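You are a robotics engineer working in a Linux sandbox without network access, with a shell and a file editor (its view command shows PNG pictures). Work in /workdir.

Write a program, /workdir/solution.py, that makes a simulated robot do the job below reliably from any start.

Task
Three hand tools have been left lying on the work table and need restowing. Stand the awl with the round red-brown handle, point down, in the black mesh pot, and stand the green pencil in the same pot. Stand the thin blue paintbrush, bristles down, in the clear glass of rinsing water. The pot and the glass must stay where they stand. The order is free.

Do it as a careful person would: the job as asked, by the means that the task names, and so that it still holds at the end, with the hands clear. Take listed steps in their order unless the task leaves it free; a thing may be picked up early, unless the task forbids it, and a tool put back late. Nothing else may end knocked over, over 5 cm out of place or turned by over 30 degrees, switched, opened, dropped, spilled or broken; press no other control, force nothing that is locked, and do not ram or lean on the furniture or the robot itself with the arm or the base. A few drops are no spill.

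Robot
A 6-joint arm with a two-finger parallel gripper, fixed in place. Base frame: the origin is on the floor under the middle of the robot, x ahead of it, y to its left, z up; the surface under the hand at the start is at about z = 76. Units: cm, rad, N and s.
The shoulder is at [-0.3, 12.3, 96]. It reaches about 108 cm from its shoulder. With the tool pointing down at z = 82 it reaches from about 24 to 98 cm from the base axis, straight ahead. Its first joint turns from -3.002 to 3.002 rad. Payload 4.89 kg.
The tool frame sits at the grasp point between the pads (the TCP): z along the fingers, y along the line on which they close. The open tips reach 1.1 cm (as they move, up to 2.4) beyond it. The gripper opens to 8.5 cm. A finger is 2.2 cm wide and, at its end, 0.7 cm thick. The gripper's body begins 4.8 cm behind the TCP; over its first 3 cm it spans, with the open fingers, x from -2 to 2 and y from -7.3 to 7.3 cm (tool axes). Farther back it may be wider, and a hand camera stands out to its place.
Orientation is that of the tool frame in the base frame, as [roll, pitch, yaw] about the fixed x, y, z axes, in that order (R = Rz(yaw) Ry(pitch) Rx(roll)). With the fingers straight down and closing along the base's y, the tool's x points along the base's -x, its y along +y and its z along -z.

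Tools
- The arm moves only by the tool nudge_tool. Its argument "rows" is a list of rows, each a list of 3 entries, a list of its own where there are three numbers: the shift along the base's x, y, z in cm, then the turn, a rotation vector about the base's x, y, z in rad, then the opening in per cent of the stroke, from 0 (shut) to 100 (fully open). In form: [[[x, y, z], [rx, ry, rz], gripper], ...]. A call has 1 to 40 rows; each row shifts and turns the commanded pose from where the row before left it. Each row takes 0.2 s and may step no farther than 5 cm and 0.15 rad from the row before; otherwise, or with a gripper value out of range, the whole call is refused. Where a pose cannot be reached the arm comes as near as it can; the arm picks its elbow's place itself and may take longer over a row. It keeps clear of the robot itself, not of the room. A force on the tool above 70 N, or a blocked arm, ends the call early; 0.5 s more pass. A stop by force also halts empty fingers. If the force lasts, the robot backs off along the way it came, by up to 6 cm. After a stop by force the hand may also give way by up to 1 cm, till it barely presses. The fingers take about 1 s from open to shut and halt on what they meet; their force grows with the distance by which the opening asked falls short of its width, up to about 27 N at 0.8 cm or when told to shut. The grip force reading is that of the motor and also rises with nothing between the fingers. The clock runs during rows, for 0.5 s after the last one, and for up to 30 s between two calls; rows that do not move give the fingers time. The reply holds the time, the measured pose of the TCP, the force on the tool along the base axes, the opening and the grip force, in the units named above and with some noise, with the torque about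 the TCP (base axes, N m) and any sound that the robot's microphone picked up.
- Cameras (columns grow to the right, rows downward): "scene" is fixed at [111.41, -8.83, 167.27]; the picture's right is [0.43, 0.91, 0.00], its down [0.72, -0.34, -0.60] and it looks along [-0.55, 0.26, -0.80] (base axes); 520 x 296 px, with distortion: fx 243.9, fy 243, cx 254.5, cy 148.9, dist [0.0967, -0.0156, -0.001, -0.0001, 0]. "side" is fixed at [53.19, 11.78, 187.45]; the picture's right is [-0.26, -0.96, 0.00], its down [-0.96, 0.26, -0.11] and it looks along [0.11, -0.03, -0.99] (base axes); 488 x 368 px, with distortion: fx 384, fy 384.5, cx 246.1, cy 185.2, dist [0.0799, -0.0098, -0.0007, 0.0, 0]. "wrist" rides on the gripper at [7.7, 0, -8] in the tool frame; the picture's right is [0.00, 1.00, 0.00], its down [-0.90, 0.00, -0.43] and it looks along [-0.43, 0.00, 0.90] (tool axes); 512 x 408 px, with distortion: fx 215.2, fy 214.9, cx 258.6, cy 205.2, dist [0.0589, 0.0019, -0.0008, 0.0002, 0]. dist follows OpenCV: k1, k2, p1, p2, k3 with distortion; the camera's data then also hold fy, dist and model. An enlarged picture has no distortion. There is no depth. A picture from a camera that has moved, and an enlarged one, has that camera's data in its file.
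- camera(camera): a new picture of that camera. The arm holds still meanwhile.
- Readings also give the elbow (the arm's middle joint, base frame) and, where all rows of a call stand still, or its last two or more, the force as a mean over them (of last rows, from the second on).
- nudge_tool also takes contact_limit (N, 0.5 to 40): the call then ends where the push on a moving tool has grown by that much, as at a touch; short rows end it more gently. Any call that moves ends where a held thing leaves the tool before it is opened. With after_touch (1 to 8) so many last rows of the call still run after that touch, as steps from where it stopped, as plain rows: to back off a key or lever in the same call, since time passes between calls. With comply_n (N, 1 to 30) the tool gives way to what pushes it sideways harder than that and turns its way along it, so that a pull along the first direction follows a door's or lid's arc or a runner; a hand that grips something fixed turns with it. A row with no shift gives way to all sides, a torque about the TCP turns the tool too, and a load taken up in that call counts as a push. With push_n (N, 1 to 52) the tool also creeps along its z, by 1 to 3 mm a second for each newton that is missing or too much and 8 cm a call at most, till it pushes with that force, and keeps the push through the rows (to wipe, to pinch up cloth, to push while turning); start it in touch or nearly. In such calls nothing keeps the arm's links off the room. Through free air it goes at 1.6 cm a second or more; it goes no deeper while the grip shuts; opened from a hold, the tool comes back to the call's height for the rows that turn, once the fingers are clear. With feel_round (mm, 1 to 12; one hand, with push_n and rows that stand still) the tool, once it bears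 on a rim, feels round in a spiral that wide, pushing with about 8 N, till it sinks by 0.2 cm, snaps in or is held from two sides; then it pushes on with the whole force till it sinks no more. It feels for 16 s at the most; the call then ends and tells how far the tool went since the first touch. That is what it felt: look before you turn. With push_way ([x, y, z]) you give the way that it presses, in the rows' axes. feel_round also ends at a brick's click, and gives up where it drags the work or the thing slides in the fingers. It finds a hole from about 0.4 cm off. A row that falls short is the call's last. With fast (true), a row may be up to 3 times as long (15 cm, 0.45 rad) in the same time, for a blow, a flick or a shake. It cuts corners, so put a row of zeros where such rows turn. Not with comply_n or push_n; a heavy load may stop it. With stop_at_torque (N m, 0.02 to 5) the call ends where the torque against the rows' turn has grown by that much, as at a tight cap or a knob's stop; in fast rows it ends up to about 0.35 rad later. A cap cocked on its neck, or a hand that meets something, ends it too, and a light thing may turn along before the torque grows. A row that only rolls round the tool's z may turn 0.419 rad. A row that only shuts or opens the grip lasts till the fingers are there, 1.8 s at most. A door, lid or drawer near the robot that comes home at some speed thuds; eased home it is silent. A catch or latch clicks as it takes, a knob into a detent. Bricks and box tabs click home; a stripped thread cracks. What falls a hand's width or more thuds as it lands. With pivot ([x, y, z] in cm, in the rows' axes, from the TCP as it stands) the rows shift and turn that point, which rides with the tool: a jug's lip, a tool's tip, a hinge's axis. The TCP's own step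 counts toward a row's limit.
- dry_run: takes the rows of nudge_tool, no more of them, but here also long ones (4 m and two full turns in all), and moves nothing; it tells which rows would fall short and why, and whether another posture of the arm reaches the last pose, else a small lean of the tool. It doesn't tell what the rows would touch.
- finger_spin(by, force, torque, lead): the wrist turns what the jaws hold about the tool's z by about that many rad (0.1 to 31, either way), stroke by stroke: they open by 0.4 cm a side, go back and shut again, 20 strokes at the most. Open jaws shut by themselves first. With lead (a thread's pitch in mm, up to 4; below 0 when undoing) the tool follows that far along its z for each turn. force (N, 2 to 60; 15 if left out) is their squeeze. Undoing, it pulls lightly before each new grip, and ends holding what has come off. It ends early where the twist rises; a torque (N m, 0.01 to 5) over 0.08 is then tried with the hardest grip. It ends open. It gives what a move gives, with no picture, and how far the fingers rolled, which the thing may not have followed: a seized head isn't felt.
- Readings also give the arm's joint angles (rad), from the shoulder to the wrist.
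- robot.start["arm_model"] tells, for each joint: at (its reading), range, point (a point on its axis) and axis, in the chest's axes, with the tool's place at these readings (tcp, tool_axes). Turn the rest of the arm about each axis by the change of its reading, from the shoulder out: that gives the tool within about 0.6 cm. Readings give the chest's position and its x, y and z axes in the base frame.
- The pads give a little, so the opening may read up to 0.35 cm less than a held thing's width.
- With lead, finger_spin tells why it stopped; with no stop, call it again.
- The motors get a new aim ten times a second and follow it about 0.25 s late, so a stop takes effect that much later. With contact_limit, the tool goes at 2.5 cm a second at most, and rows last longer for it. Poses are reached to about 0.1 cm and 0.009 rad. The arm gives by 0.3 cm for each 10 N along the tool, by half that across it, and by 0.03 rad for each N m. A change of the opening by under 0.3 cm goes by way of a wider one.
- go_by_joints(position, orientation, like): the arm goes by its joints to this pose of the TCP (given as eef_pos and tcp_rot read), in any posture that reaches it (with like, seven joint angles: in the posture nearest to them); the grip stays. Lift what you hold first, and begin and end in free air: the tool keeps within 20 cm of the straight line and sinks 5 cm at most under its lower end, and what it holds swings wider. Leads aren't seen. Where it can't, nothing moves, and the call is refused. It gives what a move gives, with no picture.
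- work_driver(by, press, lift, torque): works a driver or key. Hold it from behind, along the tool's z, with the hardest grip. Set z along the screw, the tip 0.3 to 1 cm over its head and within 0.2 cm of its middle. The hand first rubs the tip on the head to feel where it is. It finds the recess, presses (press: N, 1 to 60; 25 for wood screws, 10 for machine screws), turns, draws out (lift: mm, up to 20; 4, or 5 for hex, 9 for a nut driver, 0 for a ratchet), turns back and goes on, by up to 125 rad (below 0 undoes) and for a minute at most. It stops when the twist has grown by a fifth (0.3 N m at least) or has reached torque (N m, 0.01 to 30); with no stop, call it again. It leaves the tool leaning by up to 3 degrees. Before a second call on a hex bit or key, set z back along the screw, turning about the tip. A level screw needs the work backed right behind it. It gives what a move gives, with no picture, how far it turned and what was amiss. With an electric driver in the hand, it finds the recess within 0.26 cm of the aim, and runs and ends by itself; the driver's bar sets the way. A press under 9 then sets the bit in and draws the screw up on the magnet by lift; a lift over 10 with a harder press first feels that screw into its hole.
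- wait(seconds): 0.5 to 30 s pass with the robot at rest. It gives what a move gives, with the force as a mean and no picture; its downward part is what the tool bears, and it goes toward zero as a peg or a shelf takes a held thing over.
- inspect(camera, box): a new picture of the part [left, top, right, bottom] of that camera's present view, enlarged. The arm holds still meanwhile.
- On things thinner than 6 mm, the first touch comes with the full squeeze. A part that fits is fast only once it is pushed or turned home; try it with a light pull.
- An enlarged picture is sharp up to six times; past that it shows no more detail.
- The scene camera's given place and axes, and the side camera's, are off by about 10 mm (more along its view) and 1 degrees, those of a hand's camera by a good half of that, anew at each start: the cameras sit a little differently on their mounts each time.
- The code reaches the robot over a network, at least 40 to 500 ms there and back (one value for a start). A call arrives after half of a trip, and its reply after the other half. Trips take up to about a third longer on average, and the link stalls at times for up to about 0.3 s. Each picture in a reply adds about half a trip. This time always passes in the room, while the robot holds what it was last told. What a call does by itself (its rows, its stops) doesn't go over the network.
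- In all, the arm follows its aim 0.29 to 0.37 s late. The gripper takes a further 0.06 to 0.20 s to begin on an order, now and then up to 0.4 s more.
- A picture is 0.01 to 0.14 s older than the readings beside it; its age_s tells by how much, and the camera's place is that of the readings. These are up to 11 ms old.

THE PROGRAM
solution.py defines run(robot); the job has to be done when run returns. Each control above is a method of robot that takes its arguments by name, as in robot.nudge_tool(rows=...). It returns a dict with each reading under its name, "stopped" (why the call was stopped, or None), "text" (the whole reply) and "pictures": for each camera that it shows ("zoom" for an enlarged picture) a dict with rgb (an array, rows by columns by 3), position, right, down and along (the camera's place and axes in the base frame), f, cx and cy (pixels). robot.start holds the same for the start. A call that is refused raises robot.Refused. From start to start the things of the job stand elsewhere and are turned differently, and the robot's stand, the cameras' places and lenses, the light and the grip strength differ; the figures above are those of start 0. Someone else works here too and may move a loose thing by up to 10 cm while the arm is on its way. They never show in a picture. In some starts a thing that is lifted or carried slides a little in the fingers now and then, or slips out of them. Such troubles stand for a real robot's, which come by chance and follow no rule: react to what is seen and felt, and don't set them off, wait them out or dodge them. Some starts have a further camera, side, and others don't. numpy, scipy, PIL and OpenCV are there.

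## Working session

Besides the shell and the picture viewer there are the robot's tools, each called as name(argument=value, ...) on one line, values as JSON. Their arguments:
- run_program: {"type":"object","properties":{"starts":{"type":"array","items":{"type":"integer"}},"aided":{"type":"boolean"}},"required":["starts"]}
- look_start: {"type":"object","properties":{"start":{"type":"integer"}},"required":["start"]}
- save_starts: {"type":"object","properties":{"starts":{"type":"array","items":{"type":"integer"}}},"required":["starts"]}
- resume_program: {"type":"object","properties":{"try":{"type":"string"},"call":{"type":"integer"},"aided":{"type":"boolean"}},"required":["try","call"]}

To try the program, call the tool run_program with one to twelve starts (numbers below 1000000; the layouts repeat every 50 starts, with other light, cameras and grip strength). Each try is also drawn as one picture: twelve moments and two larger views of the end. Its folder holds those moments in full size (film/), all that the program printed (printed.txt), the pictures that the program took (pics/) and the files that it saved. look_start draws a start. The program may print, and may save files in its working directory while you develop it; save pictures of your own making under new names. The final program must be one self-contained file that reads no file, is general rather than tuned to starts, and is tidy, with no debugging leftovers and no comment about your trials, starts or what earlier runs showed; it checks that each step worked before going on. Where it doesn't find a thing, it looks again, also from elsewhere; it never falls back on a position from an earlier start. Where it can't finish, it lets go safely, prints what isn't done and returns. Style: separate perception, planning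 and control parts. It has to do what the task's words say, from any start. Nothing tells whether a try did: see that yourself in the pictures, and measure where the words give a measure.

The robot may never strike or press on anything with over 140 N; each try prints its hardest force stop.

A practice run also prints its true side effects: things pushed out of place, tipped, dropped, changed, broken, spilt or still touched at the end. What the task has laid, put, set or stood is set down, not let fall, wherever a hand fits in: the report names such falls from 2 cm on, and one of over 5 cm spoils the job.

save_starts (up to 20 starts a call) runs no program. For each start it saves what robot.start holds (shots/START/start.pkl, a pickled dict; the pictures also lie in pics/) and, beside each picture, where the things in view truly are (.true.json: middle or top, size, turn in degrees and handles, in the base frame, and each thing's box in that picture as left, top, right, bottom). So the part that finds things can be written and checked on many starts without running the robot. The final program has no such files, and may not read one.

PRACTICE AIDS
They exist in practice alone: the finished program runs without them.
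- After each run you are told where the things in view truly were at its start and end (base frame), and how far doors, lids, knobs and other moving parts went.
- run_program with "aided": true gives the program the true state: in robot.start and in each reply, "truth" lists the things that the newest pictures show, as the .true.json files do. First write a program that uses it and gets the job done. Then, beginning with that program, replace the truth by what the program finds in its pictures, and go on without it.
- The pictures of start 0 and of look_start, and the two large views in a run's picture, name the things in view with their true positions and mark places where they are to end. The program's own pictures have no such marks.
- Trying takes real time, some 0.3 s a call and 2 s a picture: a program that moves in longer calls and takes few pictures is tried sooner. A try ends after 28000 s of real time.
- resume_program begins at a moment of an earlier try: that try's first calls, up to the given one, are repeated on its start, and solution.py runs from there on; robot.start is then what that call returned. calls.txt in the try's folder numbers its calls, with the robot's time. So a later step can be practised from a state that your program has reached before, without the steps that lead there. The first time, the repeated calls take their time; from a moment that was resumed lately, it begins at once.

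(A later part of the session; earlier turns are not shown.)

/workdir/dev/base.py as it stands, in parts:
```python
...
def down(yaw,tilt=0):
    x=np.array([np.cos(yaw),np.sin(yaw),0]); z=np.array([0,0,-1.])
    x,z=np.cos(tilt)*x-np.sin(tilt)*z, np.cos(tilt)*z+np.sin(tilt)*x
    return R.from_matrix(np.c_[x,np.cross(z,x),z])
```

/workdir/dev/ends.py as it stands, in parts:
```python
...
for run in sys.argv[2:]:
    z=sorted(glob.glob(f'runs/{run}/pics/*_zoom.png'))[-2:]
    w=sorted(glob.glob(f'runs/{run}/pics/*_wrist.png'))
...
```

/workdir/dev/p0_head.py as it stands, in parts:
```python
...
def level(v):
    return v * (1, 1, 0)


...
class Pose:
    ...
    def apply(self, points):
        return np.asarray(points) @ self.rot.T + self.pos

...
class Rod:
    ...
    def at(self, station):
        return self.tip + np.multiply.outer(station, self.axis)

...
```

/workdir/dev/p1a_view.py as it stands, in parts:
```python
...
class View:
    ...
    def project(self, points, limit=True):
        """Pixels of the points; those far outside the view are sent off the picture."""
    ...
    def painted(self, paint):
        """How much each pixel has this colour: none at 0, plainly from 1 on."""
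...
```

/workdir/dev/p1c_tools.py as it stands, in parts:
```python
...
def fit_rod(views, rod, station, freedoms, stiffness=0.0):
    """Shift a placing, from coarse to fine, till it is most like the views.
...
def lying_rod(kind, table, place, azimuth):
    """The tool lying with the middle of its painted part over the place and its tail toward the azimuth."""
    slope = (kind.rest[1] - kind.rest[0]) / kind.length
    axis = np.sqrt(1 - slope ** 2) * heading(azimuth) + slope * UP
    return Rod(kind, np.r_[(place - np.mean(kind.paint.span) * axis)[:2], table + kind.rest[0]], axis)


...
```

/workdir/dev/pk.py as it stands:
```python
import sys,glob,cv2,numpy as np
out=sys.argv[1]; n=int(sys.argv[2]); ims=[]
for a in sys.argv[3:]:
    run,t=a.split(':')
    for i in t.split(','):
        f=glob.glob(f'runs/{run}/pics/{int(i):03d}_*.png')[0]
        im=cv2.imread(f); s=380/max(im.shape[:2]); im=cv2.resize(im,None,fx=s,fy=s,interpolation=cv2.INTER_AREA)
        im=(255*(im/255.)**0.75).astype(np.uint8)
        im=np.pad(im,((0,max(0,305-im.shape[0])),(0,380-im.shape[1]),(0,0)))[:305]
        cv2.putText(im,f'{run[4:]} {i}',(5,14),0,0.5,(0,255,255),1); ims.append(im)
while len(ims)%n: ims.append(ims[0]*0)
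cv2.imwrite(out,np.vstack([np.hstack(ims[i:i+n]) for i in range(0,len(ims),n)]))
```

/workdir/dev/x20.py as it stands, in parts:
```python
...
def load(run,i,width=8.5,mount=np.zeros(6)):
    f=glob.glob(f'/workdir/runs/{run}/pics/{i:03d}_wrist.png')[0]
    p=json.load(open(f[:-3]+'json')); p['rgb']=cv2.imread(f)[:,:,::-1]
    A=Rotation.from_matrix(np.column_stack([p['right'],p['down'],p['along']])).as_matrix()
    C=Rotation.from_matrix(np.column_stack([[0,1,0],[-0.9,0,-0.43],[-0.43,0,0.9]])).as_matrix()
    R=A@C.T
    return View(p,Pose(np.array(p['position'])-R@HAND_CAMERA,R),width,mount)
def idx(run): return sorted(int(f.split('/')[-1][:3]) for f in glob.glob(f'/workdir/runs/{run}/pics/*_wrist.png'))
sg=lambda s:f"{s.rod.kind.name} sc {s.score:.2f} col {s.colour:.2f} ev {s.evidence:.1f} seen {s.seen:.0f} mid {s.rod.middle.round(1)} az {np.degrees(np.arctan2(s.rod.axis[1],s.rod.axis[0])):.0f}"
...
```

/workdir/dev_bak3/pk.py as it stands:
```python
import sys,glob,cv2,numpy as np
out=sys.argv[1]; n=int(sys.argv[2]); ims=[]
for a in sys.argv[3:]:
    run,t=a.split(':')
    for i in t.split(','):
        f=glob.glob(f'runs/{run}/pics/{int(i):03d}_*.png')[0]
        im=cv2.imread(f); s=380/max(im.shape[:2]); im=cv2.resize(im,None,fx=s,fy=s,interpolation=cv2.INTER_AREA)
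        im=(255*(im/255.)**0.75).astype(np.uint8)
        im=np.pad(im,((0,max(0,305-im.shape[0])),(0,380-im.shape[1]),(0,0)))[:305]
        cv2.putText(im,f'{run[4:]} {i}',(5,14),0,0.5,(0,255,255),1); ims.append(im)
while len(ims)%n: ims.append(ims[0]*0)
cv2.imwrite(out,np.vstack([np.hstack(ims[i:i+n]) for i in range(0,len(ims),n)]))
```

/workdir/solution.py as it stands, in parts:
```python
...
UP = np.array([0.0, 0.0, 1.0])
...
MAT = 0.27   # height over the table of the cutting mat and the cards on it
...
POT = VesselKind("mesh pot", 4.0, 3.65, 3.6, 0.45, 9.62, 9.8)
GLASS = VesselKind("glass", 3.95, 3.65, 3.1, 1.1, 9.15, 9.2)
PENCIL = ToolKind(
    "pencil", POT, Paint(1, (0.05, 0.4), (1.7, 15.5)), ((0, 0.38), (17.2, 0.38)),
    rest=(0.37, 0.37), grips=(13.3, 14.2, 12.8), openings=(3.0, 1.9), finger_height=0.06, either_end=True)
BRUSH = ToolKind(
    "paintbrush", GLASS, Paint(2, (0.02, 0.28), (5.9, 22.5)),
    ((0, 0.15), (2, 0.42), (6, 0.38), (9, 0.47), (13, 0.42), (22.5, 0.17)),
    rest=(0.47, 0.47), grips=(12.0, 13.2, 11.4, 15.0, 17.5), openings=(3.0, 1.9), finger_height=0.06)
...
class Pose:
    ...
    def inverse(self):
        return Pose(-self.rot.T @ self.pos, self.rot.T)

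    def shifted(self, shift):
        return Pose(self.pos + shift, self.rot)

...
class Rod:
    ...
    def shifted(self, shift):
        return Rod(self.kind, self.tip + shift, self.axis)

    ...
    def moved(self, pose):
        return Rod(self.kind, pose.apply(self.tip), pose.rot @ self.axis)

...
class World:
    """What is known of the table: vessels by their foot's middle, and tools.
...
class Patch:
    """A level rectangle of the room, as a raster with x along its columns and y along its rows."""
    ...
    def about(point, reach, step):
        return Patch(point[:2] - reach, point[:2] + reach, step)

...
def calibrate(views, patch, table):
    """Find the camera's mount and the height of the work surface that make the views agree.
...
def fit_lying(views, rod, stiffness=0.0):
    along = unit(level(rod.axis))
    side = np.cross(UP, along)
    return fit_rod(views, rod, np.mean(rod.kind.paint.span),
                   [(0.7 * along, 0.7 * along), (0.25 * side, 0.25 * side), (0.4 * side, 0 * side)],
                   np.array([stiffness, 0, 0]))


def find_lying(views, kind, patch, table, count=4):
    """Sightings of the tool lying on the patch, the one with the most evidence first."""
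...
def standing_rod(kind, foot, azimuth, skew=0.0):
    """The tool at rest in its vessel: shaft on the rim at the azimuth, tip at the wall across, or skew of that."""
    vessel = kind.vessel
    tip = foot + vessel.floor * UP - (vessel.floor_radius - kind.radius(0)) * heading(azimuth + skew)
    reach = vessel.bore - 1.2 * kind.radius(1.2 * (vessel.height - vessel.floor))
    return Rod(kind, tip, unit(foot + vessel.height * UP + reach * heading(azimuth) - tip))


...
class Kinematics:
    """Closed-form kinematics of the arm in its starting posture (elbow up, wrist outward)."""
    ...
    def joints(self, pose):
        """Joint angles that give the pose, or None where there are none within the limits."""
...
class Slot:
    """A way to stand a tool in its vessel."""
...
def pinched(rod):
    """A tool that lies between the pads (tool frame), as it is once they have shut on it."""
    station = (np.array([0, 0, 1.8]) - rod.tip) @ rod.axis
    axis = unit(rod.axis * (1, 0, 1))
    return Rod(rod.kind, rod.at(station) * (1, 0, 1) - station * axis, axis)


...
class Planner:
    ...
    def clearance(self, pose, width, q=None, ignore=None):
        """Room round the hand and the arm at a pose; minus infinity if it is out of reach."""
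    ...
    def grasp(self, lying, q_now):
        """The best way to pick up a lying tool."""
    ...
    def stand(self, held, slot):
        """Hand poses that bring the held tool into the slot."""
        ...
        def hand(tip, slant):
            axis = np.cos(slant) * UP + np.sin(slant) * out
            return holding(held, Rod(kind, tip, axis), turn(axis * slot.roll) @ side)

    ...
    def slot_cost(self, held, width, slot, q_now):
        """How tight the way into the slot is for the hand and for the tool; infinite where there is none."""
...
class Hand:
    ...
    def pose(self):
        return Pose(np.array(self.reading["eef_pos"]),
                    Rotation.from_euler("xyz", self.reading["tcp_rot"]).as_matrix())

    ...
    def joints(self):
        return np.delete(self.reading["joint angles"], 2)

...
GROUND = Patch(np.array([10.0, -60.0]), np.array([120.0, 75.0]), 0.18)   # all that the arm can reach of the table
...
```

View /workdir/runs/024_start47/film.png

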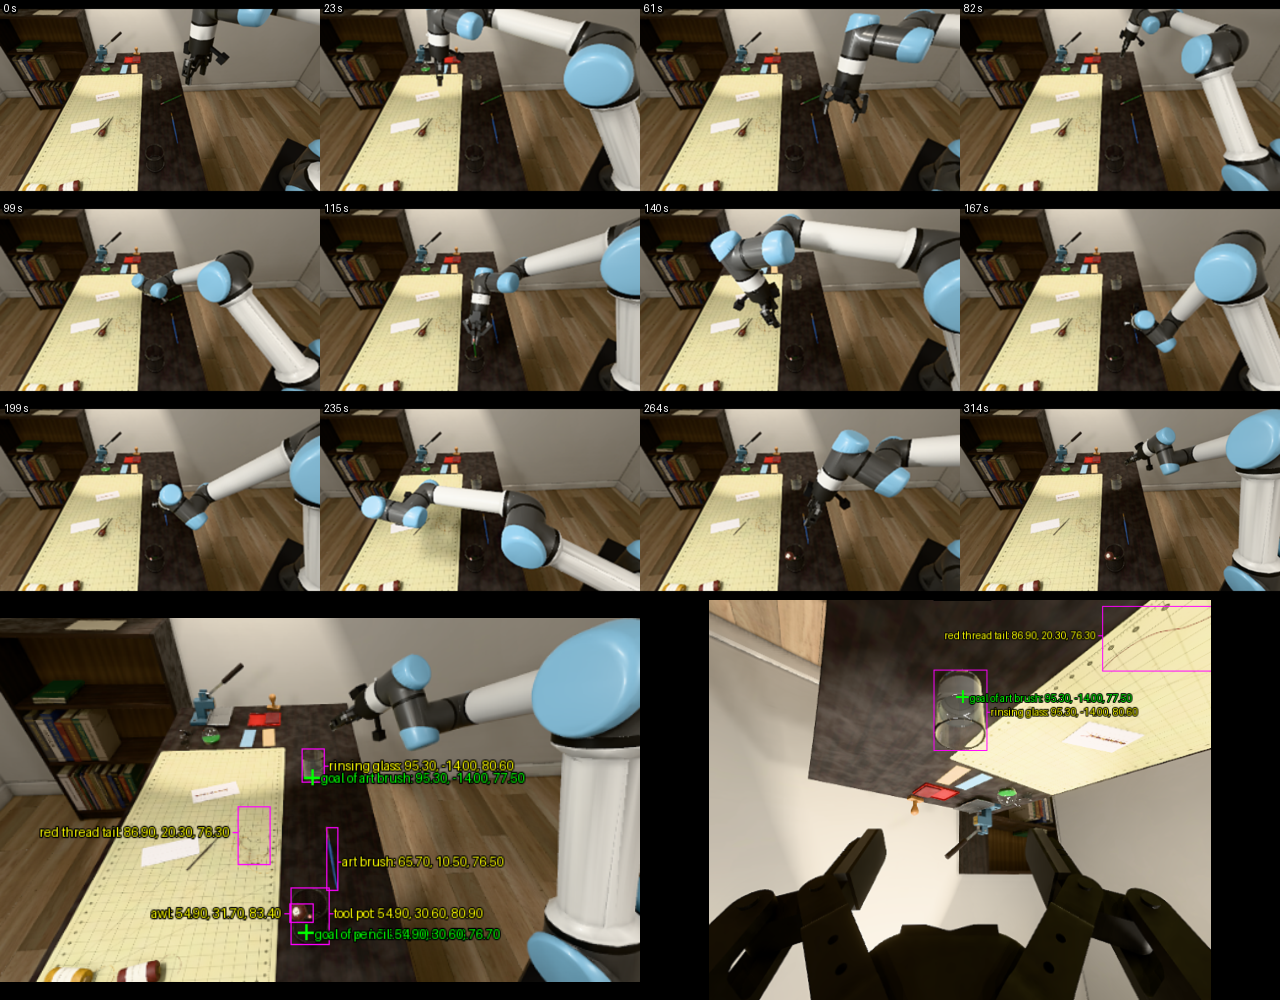

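```bash
cd /workdir; sed -n '1,207p' dev/p2_plan.py | sed -n '55,207p'; sed -n '292,345p;377,470p' dev/p2_plan.py; sed -n 76,135p runs/024_start47/calls.txt | cut -d' ' -f1,2,4 | tr '\n' ';'
```

```text
        if radius < self.offset + 8:
            return None
        base = np.arctan2(centre[1], centre[0]) - np.arcsin(self.offset / radius)
        across, along = self._plane(base)
        link = np.arctan2(z @ heading(base), z[2]) % (2 * np.pi) - np.pi / 2
        target = centre - self.wrist * along(link)
        out, up = target @ heading(base), target[2]
        cosine = (out ** 2 + up ** 2 - self.upper ** 2 - self.fore ** 2) / (2 * self.upper * self.fore)
        if abs(cosine) > 1:
            return None
        elbow = np.arccos(cosine)
        shoulder = np.arctan2(out, up) - np.arctan2(self.fore * np.sin(elbow), self.upper + self.fore * cosine)
        roll = np.arctan2(pose.rot[:, 1] @ along(link), -x @ along(link))
        q = np.array([base, shoulder, elbow, shoulder + elbow - link + np.pi / 2,
                      np.arccos(np.clip(z @ across, -1, 1)), roll])
        elbow_at_mast = min(shoulder, 0) * np.sin(base) < -0.2   # it stands behind the arm, to the right
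        return q if self.margin(q) > 0 and not elbow_at_mast else None

    def margin(self, q):
        return min((q - self.low).min(), (self.high - q).min())

    def axes(self, q):
        """Tool axes at these joint angles."""
        across, along = self._plane(q[0])
        link = q[1] + q[2] - q[3] + np.pi / 2
        z = np.sin(q[4]) * along(link + np.pi / 2) + np.cos(q[4]) * across
        x = turn(z * q[5]) @ -along(link)
        return np.column_stack([x, np.cross(z, x), z])

    def spheres(self, q):
        """Forearm and wrist as spheres."""
        across, along = self._plane(q[0])
        link = along(q[1] + q[2] - q[3] + np.pi / 2)
        elbow = self.base + self.upper * along(q[1])
        first = elbow + self.fore * along(q[1] + q[2])
        second = first + self.offset * across
        points = [first + (elbow - first) * t for t in (0.15, 0.3, 0.45, 0.6)]
        points += [first + across * t for t in (-2, 3, 8)] + [second + link * t for t in (-2, 3, 8)]
        return np.column_stack([points, np.full(len(points), 5.2)])


@dataclass
class Grasp:
    pose: Pose      # where the fingers shut
    hover: Pose     # where they come from
    opening: float
    held: Rod       # the tool in the tool frame
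    cost: float


@dataclass(frozen=True)
class Slot:
    """A way to stand a tool in its vessel."""
    azimuth: float  # toward which it will lean
    offset: float   # of its plane from the vessel's middle
    roll: float     # of the hand about it
    slant: float    # from plumb as it goes in


@dataclass
class Stand:
    view: Pose      # the camera sees the tool and the whole vessel
    entry: Pose     # tip over the vessel's mouth
    inside: Pose    # tip under the rim
    down: Pose      # tip on the floor
    leaning: list   # from there till the shaft is nearly on the rim
    away: Pose      # fingers drawn back from the tool


def pinched(rod):
    """A tool that lies between the pads (tool frame), as it is once they have shut on it."""
    station = (np.array([0, 0, 1.8]) - rod.tip) @ rod.axis
    axis = unit(rod.axis * (1, 0, 1))
    return Rod(rod.kind, rod.at(station) * (1, 0, 1) - station * axis, axis)


def holding(held, rod, across):
    """The hand pose that has the held tool where the rod is, with the pads closing in this direction."""
    side = unit(np.array([0, 1, 0]) - held.axis[1] * held.axis)
    rot = (np.column_stack([rod.axis, across, np.cross(rod.axis, across)])
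           @ np.column_stack([held.axis, side, np.cross(held.axis, side)]).T)
    return Pose(rod.tip - rot @ held.tip, rot)


def cheapest(options, failure):
    """The best of the (cost, choice) pairs."""
    cost, choice = min(options, key=lambda option: option[0], default=(np.inf, None))
    if not np.isfinite(cost):
        raise Setback(failure)
    return choice


class Planner:
    def __init__(self, kinematics, world):
        self.arm, self.world = kinematics, world
        self.shunned = []   # poses that led to a setback

    def gap(self, spheres, ignore=None):
        """Least distance from the spheres to the vessels and to the tools that stand in them."""
        gaps = [vessel_gap(spheres, kind, foot) for kind, foot in self.world.vessels.items() if kind is not ignore]
        gaps += [sphere_gap(spheres, rod.spheres()) for kind, rod in self.world.standing.items() if kind is not ignore]
        return min(gaps, default=np.inf)

    def leans(self, rod):
        """Whether a tool is up off the table and against a vessel."""
        spheres = rod.spheres()
        return (spheres[:, 2].max() > self.world.table + 5
                and any(vessel_gap(spheres, kind, foot) < 1.5 for kind, foot in self.world.vessels.items()))

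    def clearance(self, pose, width, q=None, ignore=None):
        """Room round the hand and the arm at a pose; minus infinity if it is out of reach."""
        q = self.arm.joints(pose) if q is None else q
        if q is None:
            return -np.inf
        fingers, body = hand_spheres(width)
        bulk = np.vstack([placed(body, pose), self.arm.spheres(q)])
        over_table = (bulk[:, 2] - bulk[:, 3]).min() - self.world.table
        return min(self.gap(np.vstack([bulk, placed(fingers, pose)]), ignore), over_table + 1.0)

    def column(self, pose, width):
        """The pose at carrying height over this one, or as high as the arm reaches, and the least room on the way."""
        poses = [pose.shifted(height * UP) for height in np.linspace(0, CRUISE, 6)]
        rooms = list(takewhile(np.isfinite, (self.clearance(up, width) for up in poses)))
        return poses[len(rooms) - 1], min(rooms) if len(rooms) > 2 else -np.inf

    def gap_to_lying(self, spheres, ignore=None):
        return min((sphere_gap(spheres, rod.spheres()) for kind, rod in self.world.lying.items() if kind is not ignore),
                   default=np.inf)

    def load_height(self, pose, width, held):
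        """Of the lowest point of the hand and what it holds, over the table."""
        spheres = np.vstack(hand_spheres(width) + (() if held is None else (held.spheres(),)))
        return (pose.apply(spheres[:, :3])[:, 2] - spheres[:, 3]).min() - self.world.table

    def free_room(self, pose, width, held, q=None):
        """Clearance on a free move: for the held tool too, and over the small things on the table."""
        round_load = np.inf if held is None else self.gap(held.moved(pose).spheres())
        return min(self.clearance(pose, width, q), round_load, self.load_height(pose, width, held) - CRUISE + 3.5)

    def exposure(self, rod):
        """By how much a tool is nearer to the table's edge than is safe."""
        return 0.0 if self.world.edge is None else max(0.0, INLAND - self.world.edge.inland(rod.middle))

    def strain(self, pose, q_now):
        """Cost of a pose: far from the present joint angles, near their limits, or tried in vain."""
        q = self.arm.joints(pose)
        if q is None:
            return np.inf
        return (0.15 * np.abs(q - q_now).sum() + 6 * max(0.0, 0.3 - self.arm.margin(q))
                + 1.5 * sum(pose.is_near(other, 4, 0.25) for other in self.shunned))

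    # ---- free moves

    def grasp(self, lying, q_now):
        """The best way to pick up a lying tool."""
        kind = lying.kind
        rods = (lying, lying.reversed()) if kind.either_end else (lying,)
        rolls = (0,) if kind.is_thin else (0, 8, -8, 16, -16)
        best = None
        for tilt, roll, swing, (rank, station), (narrow, opening), rod in product(
                (40, 48, 32, 22, 10, 0), rolls, (0, 9, -9), enumerate(kind.grips), enumerate(kind.openings), rods):
            cost = abs(tilt - 40) / 15 + abs(roll) / 8 + abs(swing) / 6 + 0.3 * rank + 0.6 * narrow
            if best is not None and cost > best.cost:
                continue
            rod = rod.swung(station, np.radians(swing))   # the shutting pads will turn it so
            pose = self.grasp_pose(rod, station, np.radians(tilt), np.radians(roll), opening)
            hover, room = self.column(pose, opening)
            if room < 0.6:
                continue
            beside = self.gap_to_lying(placed(hand_spheres(opening)[0], pose), kind)
            too_low = CRUISE - distance(hover.pos, pose.pos)
            cost += (1.5 * max(0.0, 2.5 - room) + 4 * max(0.0, 0.6 - beside) + too_low / 6
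                     + max(self.strain(pose, q_now), self.strain(hover, q_now)))
            if best is None or cost < best.cost:
                best = Grasp(pose, hover, opening, rod.moved(pose.inverse()), cost)
        if best is None:
            raise Setback(f"the hand cannot get at the {kind.name}")
        return best

    def lift(self, grasp, width):
        """Poses that lift the tool; from near the edge, it stays low till it is well over the table."""
        exposure = self.exposure(grasp.held.moved(grasp.pose))

        def is_clear(pose):
            load = placed(np.vstack([grasp.held.spheres(), hand_spheres(width)[0]]), pose)
            return min(self.clearance(pose, width), self.gap(load), self.gap_to_lying(load)) > 1.5

        for share, swerve in product((1.0, 0.7, 0.4) if exposure > 2 else (), (0.0, 0.6, -0.6, 1.2, -1.2)):
            normal = self.world.edge.normal
            shift = share * exposure * (normal + swerve * np.cross(UP, normal))
            poses = [grasp.pose.shifted(2.8 * UP + t * shift) for t in np.linspace(0, 1, 7)]
            poses += [grasp.pose.shifted(height * UP + shift) for height in np.linspace(6, CRUISE, 3)]
            if all(is_clear(pose) for pose in poses[1:]):
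                return [poses[0], poses[6], poses[-1]]
        return [grasp.hover]

    @staticmethod
    def way_out(pose, rod):
        """Hand poses that draw a leaning tool off its vessel: first along itself, then up."""
        drawn = pose.shifted(2.5 * np.sign(rod.axis[2]) * rod.axis + UP)
        return [drawn.shifted(height * UP) for height in (0, 4, 8)]

    def rescue(self, rod, q_now):
        """Any grasp of a tool that leans on a vessel; it need only serve to lay the tool down."""
        kind, options = rod.kind, []
        opening, (first, last) = kind.openings[0] + 1.2, kind.paint.span
        stations = np.arange(first + 1, last - 1.5, 1.5) if kind.is_thin else kind.grips
    # ---- standing up

    def stand(self, held, slot):
        """Hand poses that bring the held tool into the slot."""
        kind, vessel = held.kind, held.kind.vessel
        out, side = heading(slot.azimuth), heading(slot.azimuth + np.pi / 2)
        foot = self.world.vessels[vessel] + slot.offset * side
        mouth, depth = foot + vessel.height * UP, vessel.height - vessel.floor
        margin = 0.8 if kind.is_thin else 1.5   # a round handle leaves the tip's place in more doubt
        low = np.sqrt((vessel.floor_radius - kind.radius(0.5) - margin) ** 2 - slot.offset ** 2)
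        high = np.sqrt((vessel.bore - 1.15 * kind.radius(1.15 * depth) - 0.45) ** 2 - slot.offset ** 2)
        on_floor, full_slant = foot + vessel.floor * UP - low * out, np.arctan2(low + high, depth)

        def hand(tip, slant):
            axis = np.cos(slant) * UP + np.sin(slant) * out
            return holding(held, Rod(kind, tip, axis), turn(axis * slot.roll) @ side)

        slant = min(slot.slant, full_slant)
        leaning = [hand(on_floor + 0.25 * UP, angle) for angle in np.linspace(slant, full_slant, 4)]
        view = hand(mouth + 5.5 * UP, max(slant, np.arccos(-held.axis[2])))
        camera, sight = view.apply(HAND_CAMERA), view.rot @ (0.07, 0, 1)
        view = view.shifted(mouth - camera - sight * (mouth[2] - camera[2]) / sight[2])
        return Stand(view, hand(mouth + 3 * UP, slant), hand(mouth - 2 * UP + 0.2 * level(on_floor - mouth), slant),
                     hand(on_floor, slant), leaning, leaning[-1].shifted(2 * UP - 5 * leaning[-1].rot[:, 2]))

    def slot_cost(self, held, width, slot, q_now):
        """How tight the way into the slot is for the hand and for the tool; infinite where there is none."""
        way = self.stand(held, slot)
        rooms = []
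        for pose, spread in ((way.view, 0), (way.entry, 0), (way.down.shifted(-UP), 0),
                             (way.leaning[-1], 2), (way.away, 2), (way.away.shifted(3 * UP), 2)):
            rooms.append(self.clearance(pose, width + spread))
            if rooms[-1] < 0.3:
                return np.inf
        halfway = way.down.shifted((way.inside.pos - way.down.pos) / 2)
        passing = min(self.gap(held.moved(pose).spheres(), ignore=held.kind.vessel)
                      for pose in (way.view, way.entry, way.inside, halfway, way.down, *way.leaning[1:]))
        exposure = self.exposure(held.moved(way.view))
        return (1.5 * max(0.0, 1.6 - min(rooms)) + 5 * max(0.0, 0.9 - passing) + 0.15 * exposure
                + max(self.strain(pose, q_now) for pose in (way.view, way.down, way.leaning[-1], way.away)))

    def slot(self, held, width, q_now):
        """The best slot for the held tool: upright and square to the hand if there is room for that."""
        shared = any(kind.vessel is held.kind.vessel for kind in self.world.standing)
        best, least = None, np.inf
        for slant, roll in product(np.radians((10, 30)), np.radians((0, 25, -25, 55, -55))):
            awkward = 2 * slant + 1.5 * abs(roll)
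            for azimuth, offset in product(np.radians(np.arange(0, 360, 15)), (-1.7, 1.7) if shared else (0.0,)):
                if awkward + 0.3 < least:
                    slot = Slot(azimuth, offset, roll, slant)
                    cost = awkward + self.slot_cost(held, width, slot, q_now)
                    if cost < least:
                        best, least = slot, cost
        if best is None:
            raise Setback(f"there is no way into the {held.kind.vessel.name}")
        return best


76 140.1 camera;77 140.4 inspect;78 147.2 nudge_tool;79 147.4 dry_run;80 156.2 nudge_tool;81 159.3 nudge_tool;82 159.4 camera;83 160.3 dry_run;84 161.3 nudge_tool;85 167.2 nudge_tool;86 169.4 nudge_tool;87 170.4 nudge_tool;88 170.5 camera;89 172.2 nudge_tool;90 172.3 dry_run;91 174.5 nudge_tool;92 177.0 wait;93 178.6 nudge_tool;94 181.1 wait;95 183.6 wait;96 186.2 wait;97 188.7 wait;98 191.2 wait;99 193.7 wait;100 196.2 wait;101 198.8 wait;102 201.3 wait;103 202.0 dry_run;104 202.9 nudge_tool;105 208.7 nudge_tool;106 210.1 nudge_tool;107 216.5 nudge_tool;108 217.9 nudge_tool;109 218.0 dry_run;110 222.0 nudge_tool;111 222.2 camera;112 223.2 dry_run;113 224.1 nudge_tool;114 229.8 nudge_tool;115 231.8 nudge_tool;116 231.9 camera;117 233.6 nudge_tool;118 233.7 dry_run;119 235.3 nudge_tool;120 235.4 dry_run;121 238.8 nudge_tool;122 238.9 camera;123 239.3 dry_run;124 241.3 nudge_tool;125 241.4 dry_run;126 244.1 nudge_tool;127 244.2 camera;128 247.6 nudge_tool;129 249.8 nudge_tool;130 251.5 nudge_tool;131 252.9 nudge_tool;132 254.0 wait;133 256.0 nudge_tool;134 257.6 nudge_tool;135 257.7 dry_run;
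```

save_starts(starts=[47,42,39,49,28])

```text
shots/47: start.pkl, pics/000_scene.true.json, pics/000_wrist.true.json, pics/000_side.true.json
shots/42: start.pkl, pics/000_scene.true.json, pics/000_wrist.true.json, pics/000_side.true.json
shots/39: start.pkl, pics/000_scene.true.json, pics/000_wrist.true.json, pics/000_side.true.json
shots/49: start.pkl, pics/000_scene.true.json, pics/000_wrist.true.json, pics/000_side.true.json
shots/28: start.pkl, pics/000_scene.true.json, pics/000_wrist.true.json, pics/000_side.true.json
```

```bash
cd /workdir; sed -n 1,55p dev/p2_plan.py; ls runs/024_start47/pics | grep png | tr '\n' ' ' | sed 's/_wrist.png//g; s/_zoom.png/z/g'; cat dev/plantest.py
```

```text
# ======================================================================================
# Planning
# ======================================================================================

CRUISE = 12.0   # height over the table at which things are carried
INLAND = 16.0   # distance from the table's edge from which a thing that falls stays on the table


def placed(spheres, pose):
    return np.column_stack([pose.apply(spheres[:, :3]), spheres[:, 3]])


def sphere_gap(some, others):
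    return (distance(some[:, None, :3], others[:, :3]) - some[:, None, 3] - others[:, 3]).min()


def vessel_gap(spheres, kind, foot):
    out = distance(spheres[:, :2], foot[:2]) - kind.radius
    over = spheres[:, 2] - foot[2] - kind.height
    signed = np.hypot(np.maximum(out, 0), np.maximum(over, 0)) + np.minimum(np.maximum(out, over), 0)
    return (signed - spheres[:, 3]).min()


class Kinematics:
    """Closed-form kinematics of the arm in its starting posture (elbow up, wrist outward)."""

    def __init__(self, start):
        model = start["arm_model"]
        point = np.array(model["point"]) + start["chest position"]
        tcp = np.array(model["tcp"]) + start["chest position"]
        across = np.array(model["axis"][1])

        def in_plane(v):
            return np.linalg.norm(v - (v @ across) * across)

        self.base = point[0]
        self.offset = (point[5] - point[0]) @ across
        self.upper, self.fore = in_plane(point[3] - point[1]), in_plane(point[4] - point[3])
        self.wrist = abs((point[6] - point[5]) @ model["axis"][5])
        self.hand = abs((tcp - point[5]) @ model["axis"][6])
        self.low, self.high = np.delete(np.array(model["range"]), 2, axis=0).T
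        self.low[2], self.low[4], self.high[4] = 0.2, 0.4, np.pi - 0.4   # off the singular postures
        self.low[1] = -0.62                                              # the wrist off the robot's stand

    @staticmethod
    def _plane(base_angle):
        out = heading(base_angle)
        return np.array([-out[1], out[0], 0.0]), lambda a: np.sin(a) * out + np.cos(a) * UP

    def joints(self, pose):
        """Joint angles that give the pose, or None where there are none within the limits."""
        x, _, z = pose.rot.T
        centre = pose.pos - self.hand * z - self.base
        radius = np.hypot(*centre[:2])
        if radius < self.offset + 8:
000_scene.png 000_side.png 000 003 007 010 014 018 022 025 029 033 037 038z 042 045 046z 051 059 067 072 085 088 092 093z 099 106 134 139 146 151 162 166 169 170z 174 177 180 181z 185 188 191 192z from lib import *
import json
S=load(['p0_head.py','p1a_view.py','p1b_vessel.py','p1c_tools.py','p2_plan.py','p3_ctrl.py'])
NAMES={'pencil':S.PENCIL,'awl':S.AWL,'art brush':S.BRUSH}
JIT=int(sys.argv[1]) if len(sys.argv)>1 else 0
rs=np.random.RandomState(JIT); tmax=0
for s in range(20):
    d=pickle.load(open(f'../shots/{s}/start.pkl','rb'))
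    K=S.Kinematics(d); W=S.World(); P=S.Planner(K,W)
    class Rb: start=d
    h=S.Hand(Rb); q=h.joints
    for f in glob.glob(f'../shots/{s}/pics/*.true.json'):
        for t in json.load(open(f))['things']:
            if t['name']=='tool pot': W.vessels[S.POT]=np.array(t['centre'][:2]+[76.])
            if t['name']=='rinsing glass': W.vessels[S.GLASS]=np.array(t['centre'][:2]+[76.])
            if t['name'] in NAMES:
                k=NAMES[t['name']]; r=S.lying_rod(k,76,np.zeros(3),np.radians(t['yaw']+180+(rs.uniform(-40,40) if JIT else 0))); W.lying[k]=r.shifted(S.level(np.array(t['centre'])-r.middle))
    n=np.array([0.7071,0.7071,0]); W.edge=S.Edge(n,W.lying[S.AWL].middle@n-47.8)
    if JIT:
        for k in list(W.vessels)+list(W.lying):
            for _ in range(20):
                sh=rs.uniform(4,10)*S.heading(rs.uniform(0,7))
                if k in W.vessels:
                    if all(S.vessel_gap(r.spheres(),k,W.vessels[k]+sh)>1.5 for r in W.lying.values()): W.vessels[k]=W.vessels[k]+sh; break
                elif P.gap(W.lying[k].shifted(sh).spheres())>1.5: W.lying[k]=W.lying[k].shifted(sh); break
    out=[]; pose=h.pose
    if not JIT:
      for tour in (0,1,2):
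        W2=S.World(); P2=S.Planner(K,W2); sv=P2.survey(q,None,tour); p0,q0=pose,q; bad=0
        for p in sv:
            try: P2.route(p0,q0,p,8.5,None); p0,q0=p,K.joints(p)
            except S.Setback: bad+=1
        out.append(f'{len(sv)}-{bad}')
    for k in S.TOOLS:
      try:
        g=P.grasp(W.lying[k],q); W.lying.pop(k)
        r=P.route(pose,q,g.hover,3,None)
        q=K.joints(g.hover); w_=2*k.radius(k.grips[0]); t0=time.time()
        sl=P.slot(g.held,w_,q); w=P.stand(g.held,sl); tmax=max(tmax,time.time()-t0)
        lf=P.lift(g,w_)[-1]; r=P.route(lf,K.joints(lf),w.view,w_,g.held); r2=P.route(w.view,K.joints(w.view),w.entry,w_,g.held)
        out.append(f"{k.name[:3]} c{g.cost:.1f} t{np.degrees(np.arccos(-g.pose.rot[2,2])):.0f} h{g.hover.pos[2]-g.pose.pos[2]:.0f} c{P.slot_cost(g.held,w_,sl,q):.1f} r{np.degrees(sl.roll):.0f} s{np.degrees(sl.slant):.0f} e{P.exposure(g.held.moved(g.pose)):.0f}>{P.exposure(g.held.moved(lf)):.0f}>{max(P.exposure(g.held.moved(p)) for p in r):.0f}>{P.exposure(g.held.moved(w.view)):.0f} z{max(p.pos[2] for p in r2)-w.entry.pos[2]:.0f}")
        W.standing[k]=S.standing_rod(k,W.vessels[k.vessel],sl.azimuth); pose=w.away.shifted(3*S.UP); q=K.joints(pose)
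        taken=[]
        for _ in range(2):
            p=P.side_view(W.vessels[k.vessel]+9*S.UP,33,q,None,taken); taken.append(p)
            P.route(pose,q,p,8.5,None); pose=p; q=K.joints(p)
      except S.Setback as e: out.append(f'{k.name} !!{e} {[f.round() for f in W.vessels.values()]} tilt {np.degrees(np.arccos(-g.pose.rot[2,2])):.0f} {g.held.tip.round(1)}')
    line=' | '.join(out)
    if not JIT or '!!' in line: print(s,line)
print(tmax)
```

```bash
cd /workdir; cat > dev/x24.py <<'E'
import sys,pickle
sys.path.insert(0,'/workdir/dev')
from x20 import *
import solution as S
run='024_start47'
d=pickle.load(open('shots/47/start.pkl','rb')); K=Kinematics(d); print('base',K.base)
views=[load(run,i) for i in idx(run)[1:9]]
mount,surf,ag=calibrate(views,GROUND,76+MAT); T=surf-MAT; print(mount.round(3),T)
W=World(table=T); P=Planner(K,W)
W.vessels={POT:np.array([54.8,30.6,T]),GLASS:np.array([95.3,-14,T])}
W.standing[PENCIL]=standing_rod(PENCIL,W.vessels[POT],2.4)
v=load(run,99,3.0,mount); s=find_lying([v],BRUSH,Patch.about(np.array([62.5,6.8,T]),22,.15),T,2)[0]; print(sg(s))
W.lying[BRUSH]=s.rod; q=K.joints(v.hand); g=P.grasp(s.rod,q)
print('tilt',np.degrees(np.arccos(-g.pose.rot[2,2])),'held',g.held.tip.round(2),g.held.axis.round(3))
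v2=load(run,106,3.0,mount); seen=fit_lying([v2],s.rod,0.06); held=pinched(seen.rod.moved(v2.hand.inverse())); print('seen held',held.tip.round(2),held.axis.round(3))
pickle.dump((W,held,g.held,q),open('dev/c47.pkl','wb'))
for name,h in (('planned',g.held),('seen',held)):
    ok=[]
    for slant,roll,az in product((10,30),(0,25,-25,55,-55),range(0,360,15)):
        sl=Slot(np.radians(az),0,np.radians(roll),np.radians(slant)); c=P.slot_cost(h,0.85,sl,q)
        if np.isfinite(c): ok.append((slant,roll,az,round(c,1)))
    print(name,ok)
for az in range(90,240,15):
    way=P.stand(held,Slot(np.radians(az),0,0,np.radians(10)))
    print(az,[round(float(P.clearance(p,0.85+sp)),1) for p,sp in ((way.view,0),(way.entry,0),(way.down.shifted(-UP),0),(way.leaning[-1],2),(way.away,2),(way.away.shifted(3*UP),2))])
E
OMP_NUM_THREADS=1 python dev/x24.py; python - <<'E'
import pickle,sys
sys.path.insert(0,'/workdir')
from solution import *
for s in (42,39,49,28,0,5): print(s,Kinematics(pickle.load(open(f'/workdir/shots/{s}/start.pkl','rb'))).base)
E
```

```text
base [ 6.000e+00 -1.000e-02  9.601e+01]
[ 4.780e-01  1.099e+00 -1.308e+00  5.000e-03  1.000e-03  1.000e-03] 76.02301924606529
paintbrush sc 0.33 col 0.76 ev 7.3 seen 16 mid [64.3  5.2 76.5] az 138
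tilt 40.00000000000001 held [ 8.41 -0.    9.83] [-0.766  0.    -0.643]
seen held [ 7.61 -0.    9.25] [-0.765  0.    -0.644]
planned [(10, 25, 240, np.float64(2.0)), (10, 25, 255, np.float64(1.6)), (10, 25, 270, np.float64(1.7)), (10, 25, 285, np.float64(2.1)), (10, -25, 60, np.float64(1.4)), (10, -25, 75, np.float64(1.4)), (10, -25, 90, np.float64(1.4)), (10, 55, 210, np.float64(2.3)), (10, 55, 225, np.float64(2.1)), (10, 55, 240, np.float64(2.0)), (10, 55, 255, np.float64(2.0)), (10, 55, 270, np.float64(2.1)), (10, 55, 285, np.float64(2.2)), (10, 55, 300, np.float64(3.0)), (10, -55, 45, np.float64(2.0)), (10, -55, 60, np.float64(1.8)), (10, -55, 75, np.float64(1.8)), (10, -55, 90, np.float64(1.8)), (10, -55, 105, np.float64(1.9)), (10, -55, 120, np.float64(1.9)), (10, -55, 135, np.float64(2.5))]
seen [(10, 25, 240, np.float64(3.3)), (10, 25, 255, np.float64(3.0)), (10, 25, 270, np.float64(3.0)), (10, 25, 285, np.float64(3.4)), (10, -25, 60, np.float64(2.7)), (10, -25, 75, np.float64(2.7)), (10, -25, 90, np.float64(2.8))]
90 [-inf, -inf, -inf, -inf, -inf, -inf]
105 [13.1, -inf, -inf, -inf, -inf, -inf]
120 [13.1, -inf, -inf, -inf, -inf, -inf]
135 [13.1, -inf, -inf, -inf, -inf, -inf]
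150 [13.1, -inf, -inf, -inf, -inf, -inf]
165 [-inf, -inf, -inf, -inf, -inf, -inf]
180 [13.1, -inf, -inf, -inf, -inf, -inf]
195 [13.1, -inf, -inf, -inf, -inf, -inf]
210 [13.1, -inf, -inf, -inf, -inf, -inf]
225 [13.1, -inf, -inf, -inf, -inf, -inf]
42 [6.0e+00 1.0e-02 9.6e+01]
39 [ 6.  0. 96.]
49 [5.990e+00 1.000e-02 9.601e+01]
28 [ 6.01e+00 -1.00e-02  9.60e+01]
0 [ 6.0e+00 -1.0e-02  9.6e+01]
5 [ 6.    0.   96.03]
```

```bash
cd /workdir; python dev/pk.py dev/m1.png 4 024_start47:42,45,46,92,99,106,134,139; cat >> dev/x24.py <<'E'
E
cat > dev/x25.py <<'E'
import sys,pickle
sys.path.insert(0,'/workdir/dev')
from x20 import *
d=pickle.load(open('shots/47/start.pkl','rb')); K=Kinematics(d)
W,held,gh,q=pickle.load(open('dev/c47.pkl','rb')); P=Planner(K,W)
print(K.low.round(2),K.high.round(2),K.upper,K.fore,K.wrist,K.hand,K.offset)
K2=Kinematics(d); K2.low[:]=-9; K2.high[:]=9
for az in range(0,360,20):
    way=P.stand(gh,Slot(np.radians(az),0,0,np.radians(10)))
    print(az,[None if K2.joints(p) is None else K2.joints(p).round(2).tolist() for p in (way.entry,way.leaning[-1])], way.entry.pos.round(), way.entry.rot[:,2].round(2))
E
python dev/x25.py
```

```text
[-2.97 -0.62  0.2  -1.15  0.4  -3.05] [2.97 1.95 2.86 4.76 2.74 3.05] 42.5014613316929 39.200344357813584 9.998869000000001 24.204830000000015 13.400978
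0 [[-0.37, 0.76, 1.16, 2.58, 1.34, -0.29], [-0.32, 1.02, 0.79, 2.13, 1.46, -0.31]] [ 95. -14. 101.] [ 0.64 -0.   -0.77]
20 [[-0.43, 0.78, 1.08, 2.41, 1.1, -0.64], [-0.34, 1.03, 0.75, 2.05, 1.35, -0.66]] [ 95. -14. 101.] [ 0.6   0.22 -0.77]
40 [[-0.47, 0.85, 0.91, 2.08, 0.94, -1.06], [-0.36, 1.07, 0.66, 1.9, 1.27, -1.03]] [ 95. -14. 101.] [ 0.49  0.41 -0.77]
60 [[-0.48, 1.0, 0.56, 1.6, 0.87, -1.51], [-0.37, 1.13, 0.51, 1.69, 1.23, -1.4]] [ 95. -14. 101.] [ 0.32  0.56 -0.77]
80 [None, [-0.37, 1.26, 0.21, 1.4, 1.23, -1.77]] [ 95. -14. 101.] [ 0.11  0.63 -0.77]
100 [None, None] [ 95. -14. 101.] [-0.11  0.63 -0.77]
120 [None, None] [ 95. -14. 101.] [-0.32  0.56 -0.77]
140 [None, None] [ 95. -14. 101.] [-0.49  0.41 -0.77]
160 [None, None] [ 95. -14. 101.] [-0.6   0.22 -0.77]
180 [None, None] [ 95. -14. 101.] [-0.64  0.   -0.77]
200 [None, None] [ 95. -14. 101.] [-0.6  -0.22 -0.77]
220 [None, None] [ 95. -14. 101.] [-0.49 -0.41 -0.77]
240 [None, None] [ 95. -14. 101.] [-0.32 -0.56 -0.77]
260 [None, [-0.24, 1.27, 0.21, 1.5, 1.91, 1.5]] [ 95. -14. 101.] [-0.11 -0.63 -0.77]
280 [[-0.14, 1.04, 0.53, 1.83, 2.23, 1.17], [-0.25, 1.15, 0.49, 1.79, 1.88, 1.13]] [ 95. -14. 101.] [ 0.11 -0.63 -0.77]
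300 [[-0.17, 0.9, 0.87, 2.26, 2.09, 0.74], [-0.26, 1.08, 0.65, 1.97, 1.81, 0.76]] [ 95. -14. 101.] [ 0.32 -0.56 -0.77]
320 [[-0.23, 0.81, 1.05, 2.51, 1.87, 0.37], [-0.28, 1.04, 0.74, 2.1, 1.71, 0.4]] [ 95. -14. 101.] [ 0.49 -0.41 -0.77]
340 [[-0.29, 0.77, 1.15, 2.61, 1.61, 0.04], [-0.3, 1.02, 0.78, 2.15, 1.59, 0.05]] [ 95. -14. 101.] [ 0.6  -0.22 -0.77]
```

View /workdir/dev/m1.png

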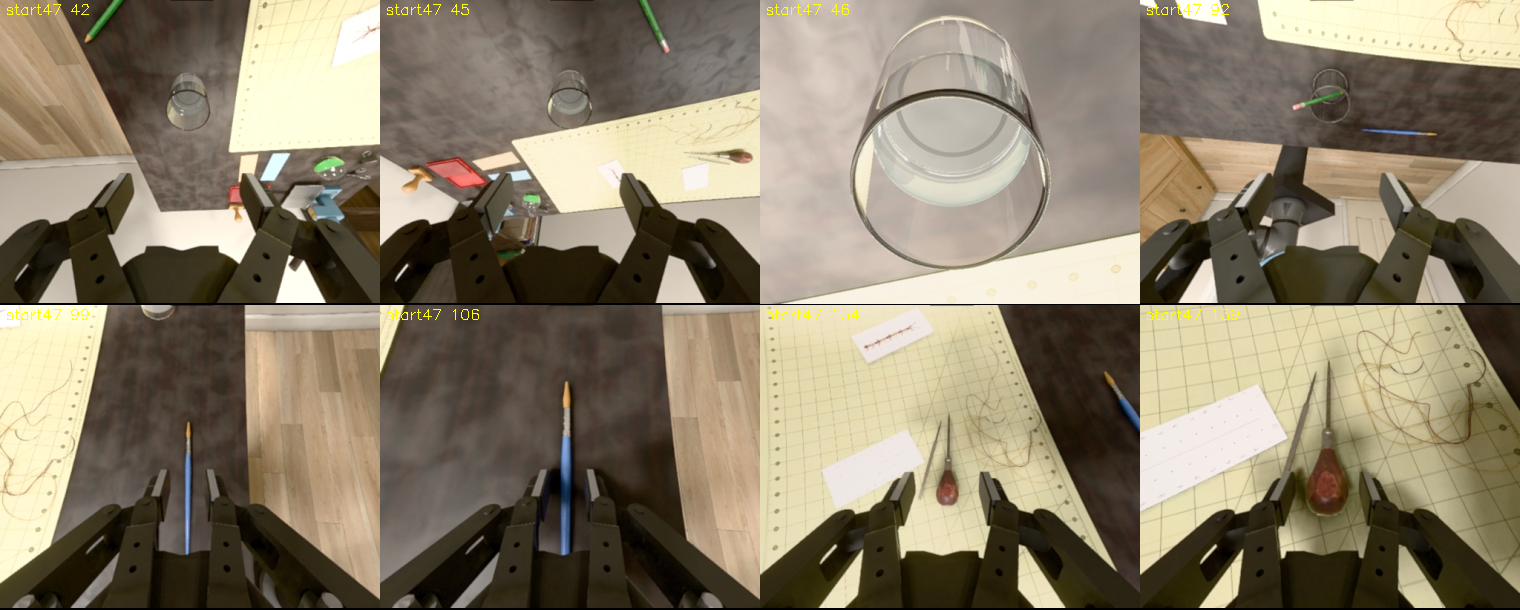

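```bash
cd /workdir; cat > dev/x26.py <<'E'
import sys,pickle
sys.path.insert(0,'/workdir/dev')
from x20 import *
run='024_start47'
if not glob.glob('dev/m47.pkl'):
    views=[load(run,i) for i in idx(run)[1:9]]
    mount,surf,ag=calibrate(views,GROUND,76+MAT); pickle.dump((mount,surf-MAT),open('dev/m47.pkl','wb'))
mount,T=pickle.load(open('dev/m47.pkl','rb'))
r=lying_rod(BRUSH,T,np.zeros(3),np.radians(138)); true=r.shifted(level(np.array([62.5,6.8,0])-r.middle))
views=[load(run,i,8.5,mount) for i in idx(run)[1:9]]
print('survey',[sg(s) for s in find_lying(views,BRUSH,Patch.about(true.middle,22,.18),T)])
ims=[]
for i in (99,106):
    v=load(run,i,3.0,mount)
    print(i,[sg(s) for s in find_lying([v],BRUSH,Patch.about(true.middle,22,.15),T,2)])
    print(' true station at pads',((v.hand.apply([0,0,1.8])-true.tip)@true.axis).round(2))
    side=np.cross(UP,true.axis); out=[]
    for sh in np.arange(-4,3.1,0.5):
        s=fit_rod([v],true.shifted(sh*true.axis),14,[(0.25*side,0.25*side),(0.4*side,0*side)]); out.append(f'{sh}:{s.evidence:.1f}')
    print('  ',' '.join(out))
    im=np.ascontiguousarray(v.rgb[:,:,::-1]).astype(np.uint8); pt=(np.clip(v.painted(BRUSH.paint),0,1)*255).astype(np.uint8)
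    im=np.hstack([im[60:,200:310],cv2.cvtColor(pt,cv2.COLOR_GRAY2BGR)[60:,200:310],cv2.cvtColor((v.free*255).astype(np.uint8),cv2.COLOR_GRAY2BGR)[60:,200:310]//2+im[60:,200:310]//2]); im=cv2.resize(im,None,fx=2.2,fy=2.2,interpolation=cv2.INTER_CUBIC)
    for st in (0,5.9,12,22.5):
        p=(v.project(true.at(st)[None])[0]-(200,60))*2.2; cv2.line(im,(int(p[0])+15,int(p[1])),(int(p[0])+40,int(p[1])),(0,0,255),1)
    ims.append(im)
cv2.imwrite('dev/m1.png',np.hstack(ims))
E
OMP_NUM_THREADS=1 python dev/x26.py
```

```text
survey ['paintbrush sc 0.53 col 1.00 ev 65.3 seen 117 mid [62.5  6.9 76.5] az 138', 'paintbrush sc 0.48 col 0.92 ev 59.2 seen 118 mid [63.5  5.9 76.5] az 138', 'paintbrush sc 0.43 col 0.93 ev 52.0 seen 115 mid [61.3  8.  76.5] az 138', 'paintbrush sc 0.26 col 0.65 ev 33.2 seen 123 mid [66.6  3.1 76.5] az 138']
99 ['paintbrush sc 0.33 col 0.76 ev 7.3 seen 16 mid [64.3  5.2 76.5] az 138', 'paintbrush sc 0.35 col 0.55 ev 7.0 seen 14 mid [62.8  6.5 76.5] az -42']
 true station at pads 11.58
   -4.0:6.8 -3.5:6.9 -3.0:7.1 -2.5:7.3 -2.0:7.2 -1.5:7.5 -1.0:7.7 -0.5:7.8 0.0:7.9 0.5:7.3 1.0:6.5 1.5:6.0 2.0:5.4 2.5:5.2 3.0:4.9
106 ['paintbrush sc 0.34 col 0.50 ev 6.0 seen 12 mid [62.7  6.6 76.5] az -42', 'paintbrush sc 0.23 col 0.44 ev 4.6 seen 14 mid [64.2  5.3 76.5] az -42']
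 true station at pads 9.96
   -4.0:5.7 -3.5:5.7 -3.0:6.1 -2.5:6.2 -2.0:6.2 -1.5:6.5 -1.0:6.6 -0.5:6.7 0.0:6.9 0.5:6.1 1.0:5.3 1.5:4.9 2.0:4.7 2.5:4.3 3.0:4.4
```

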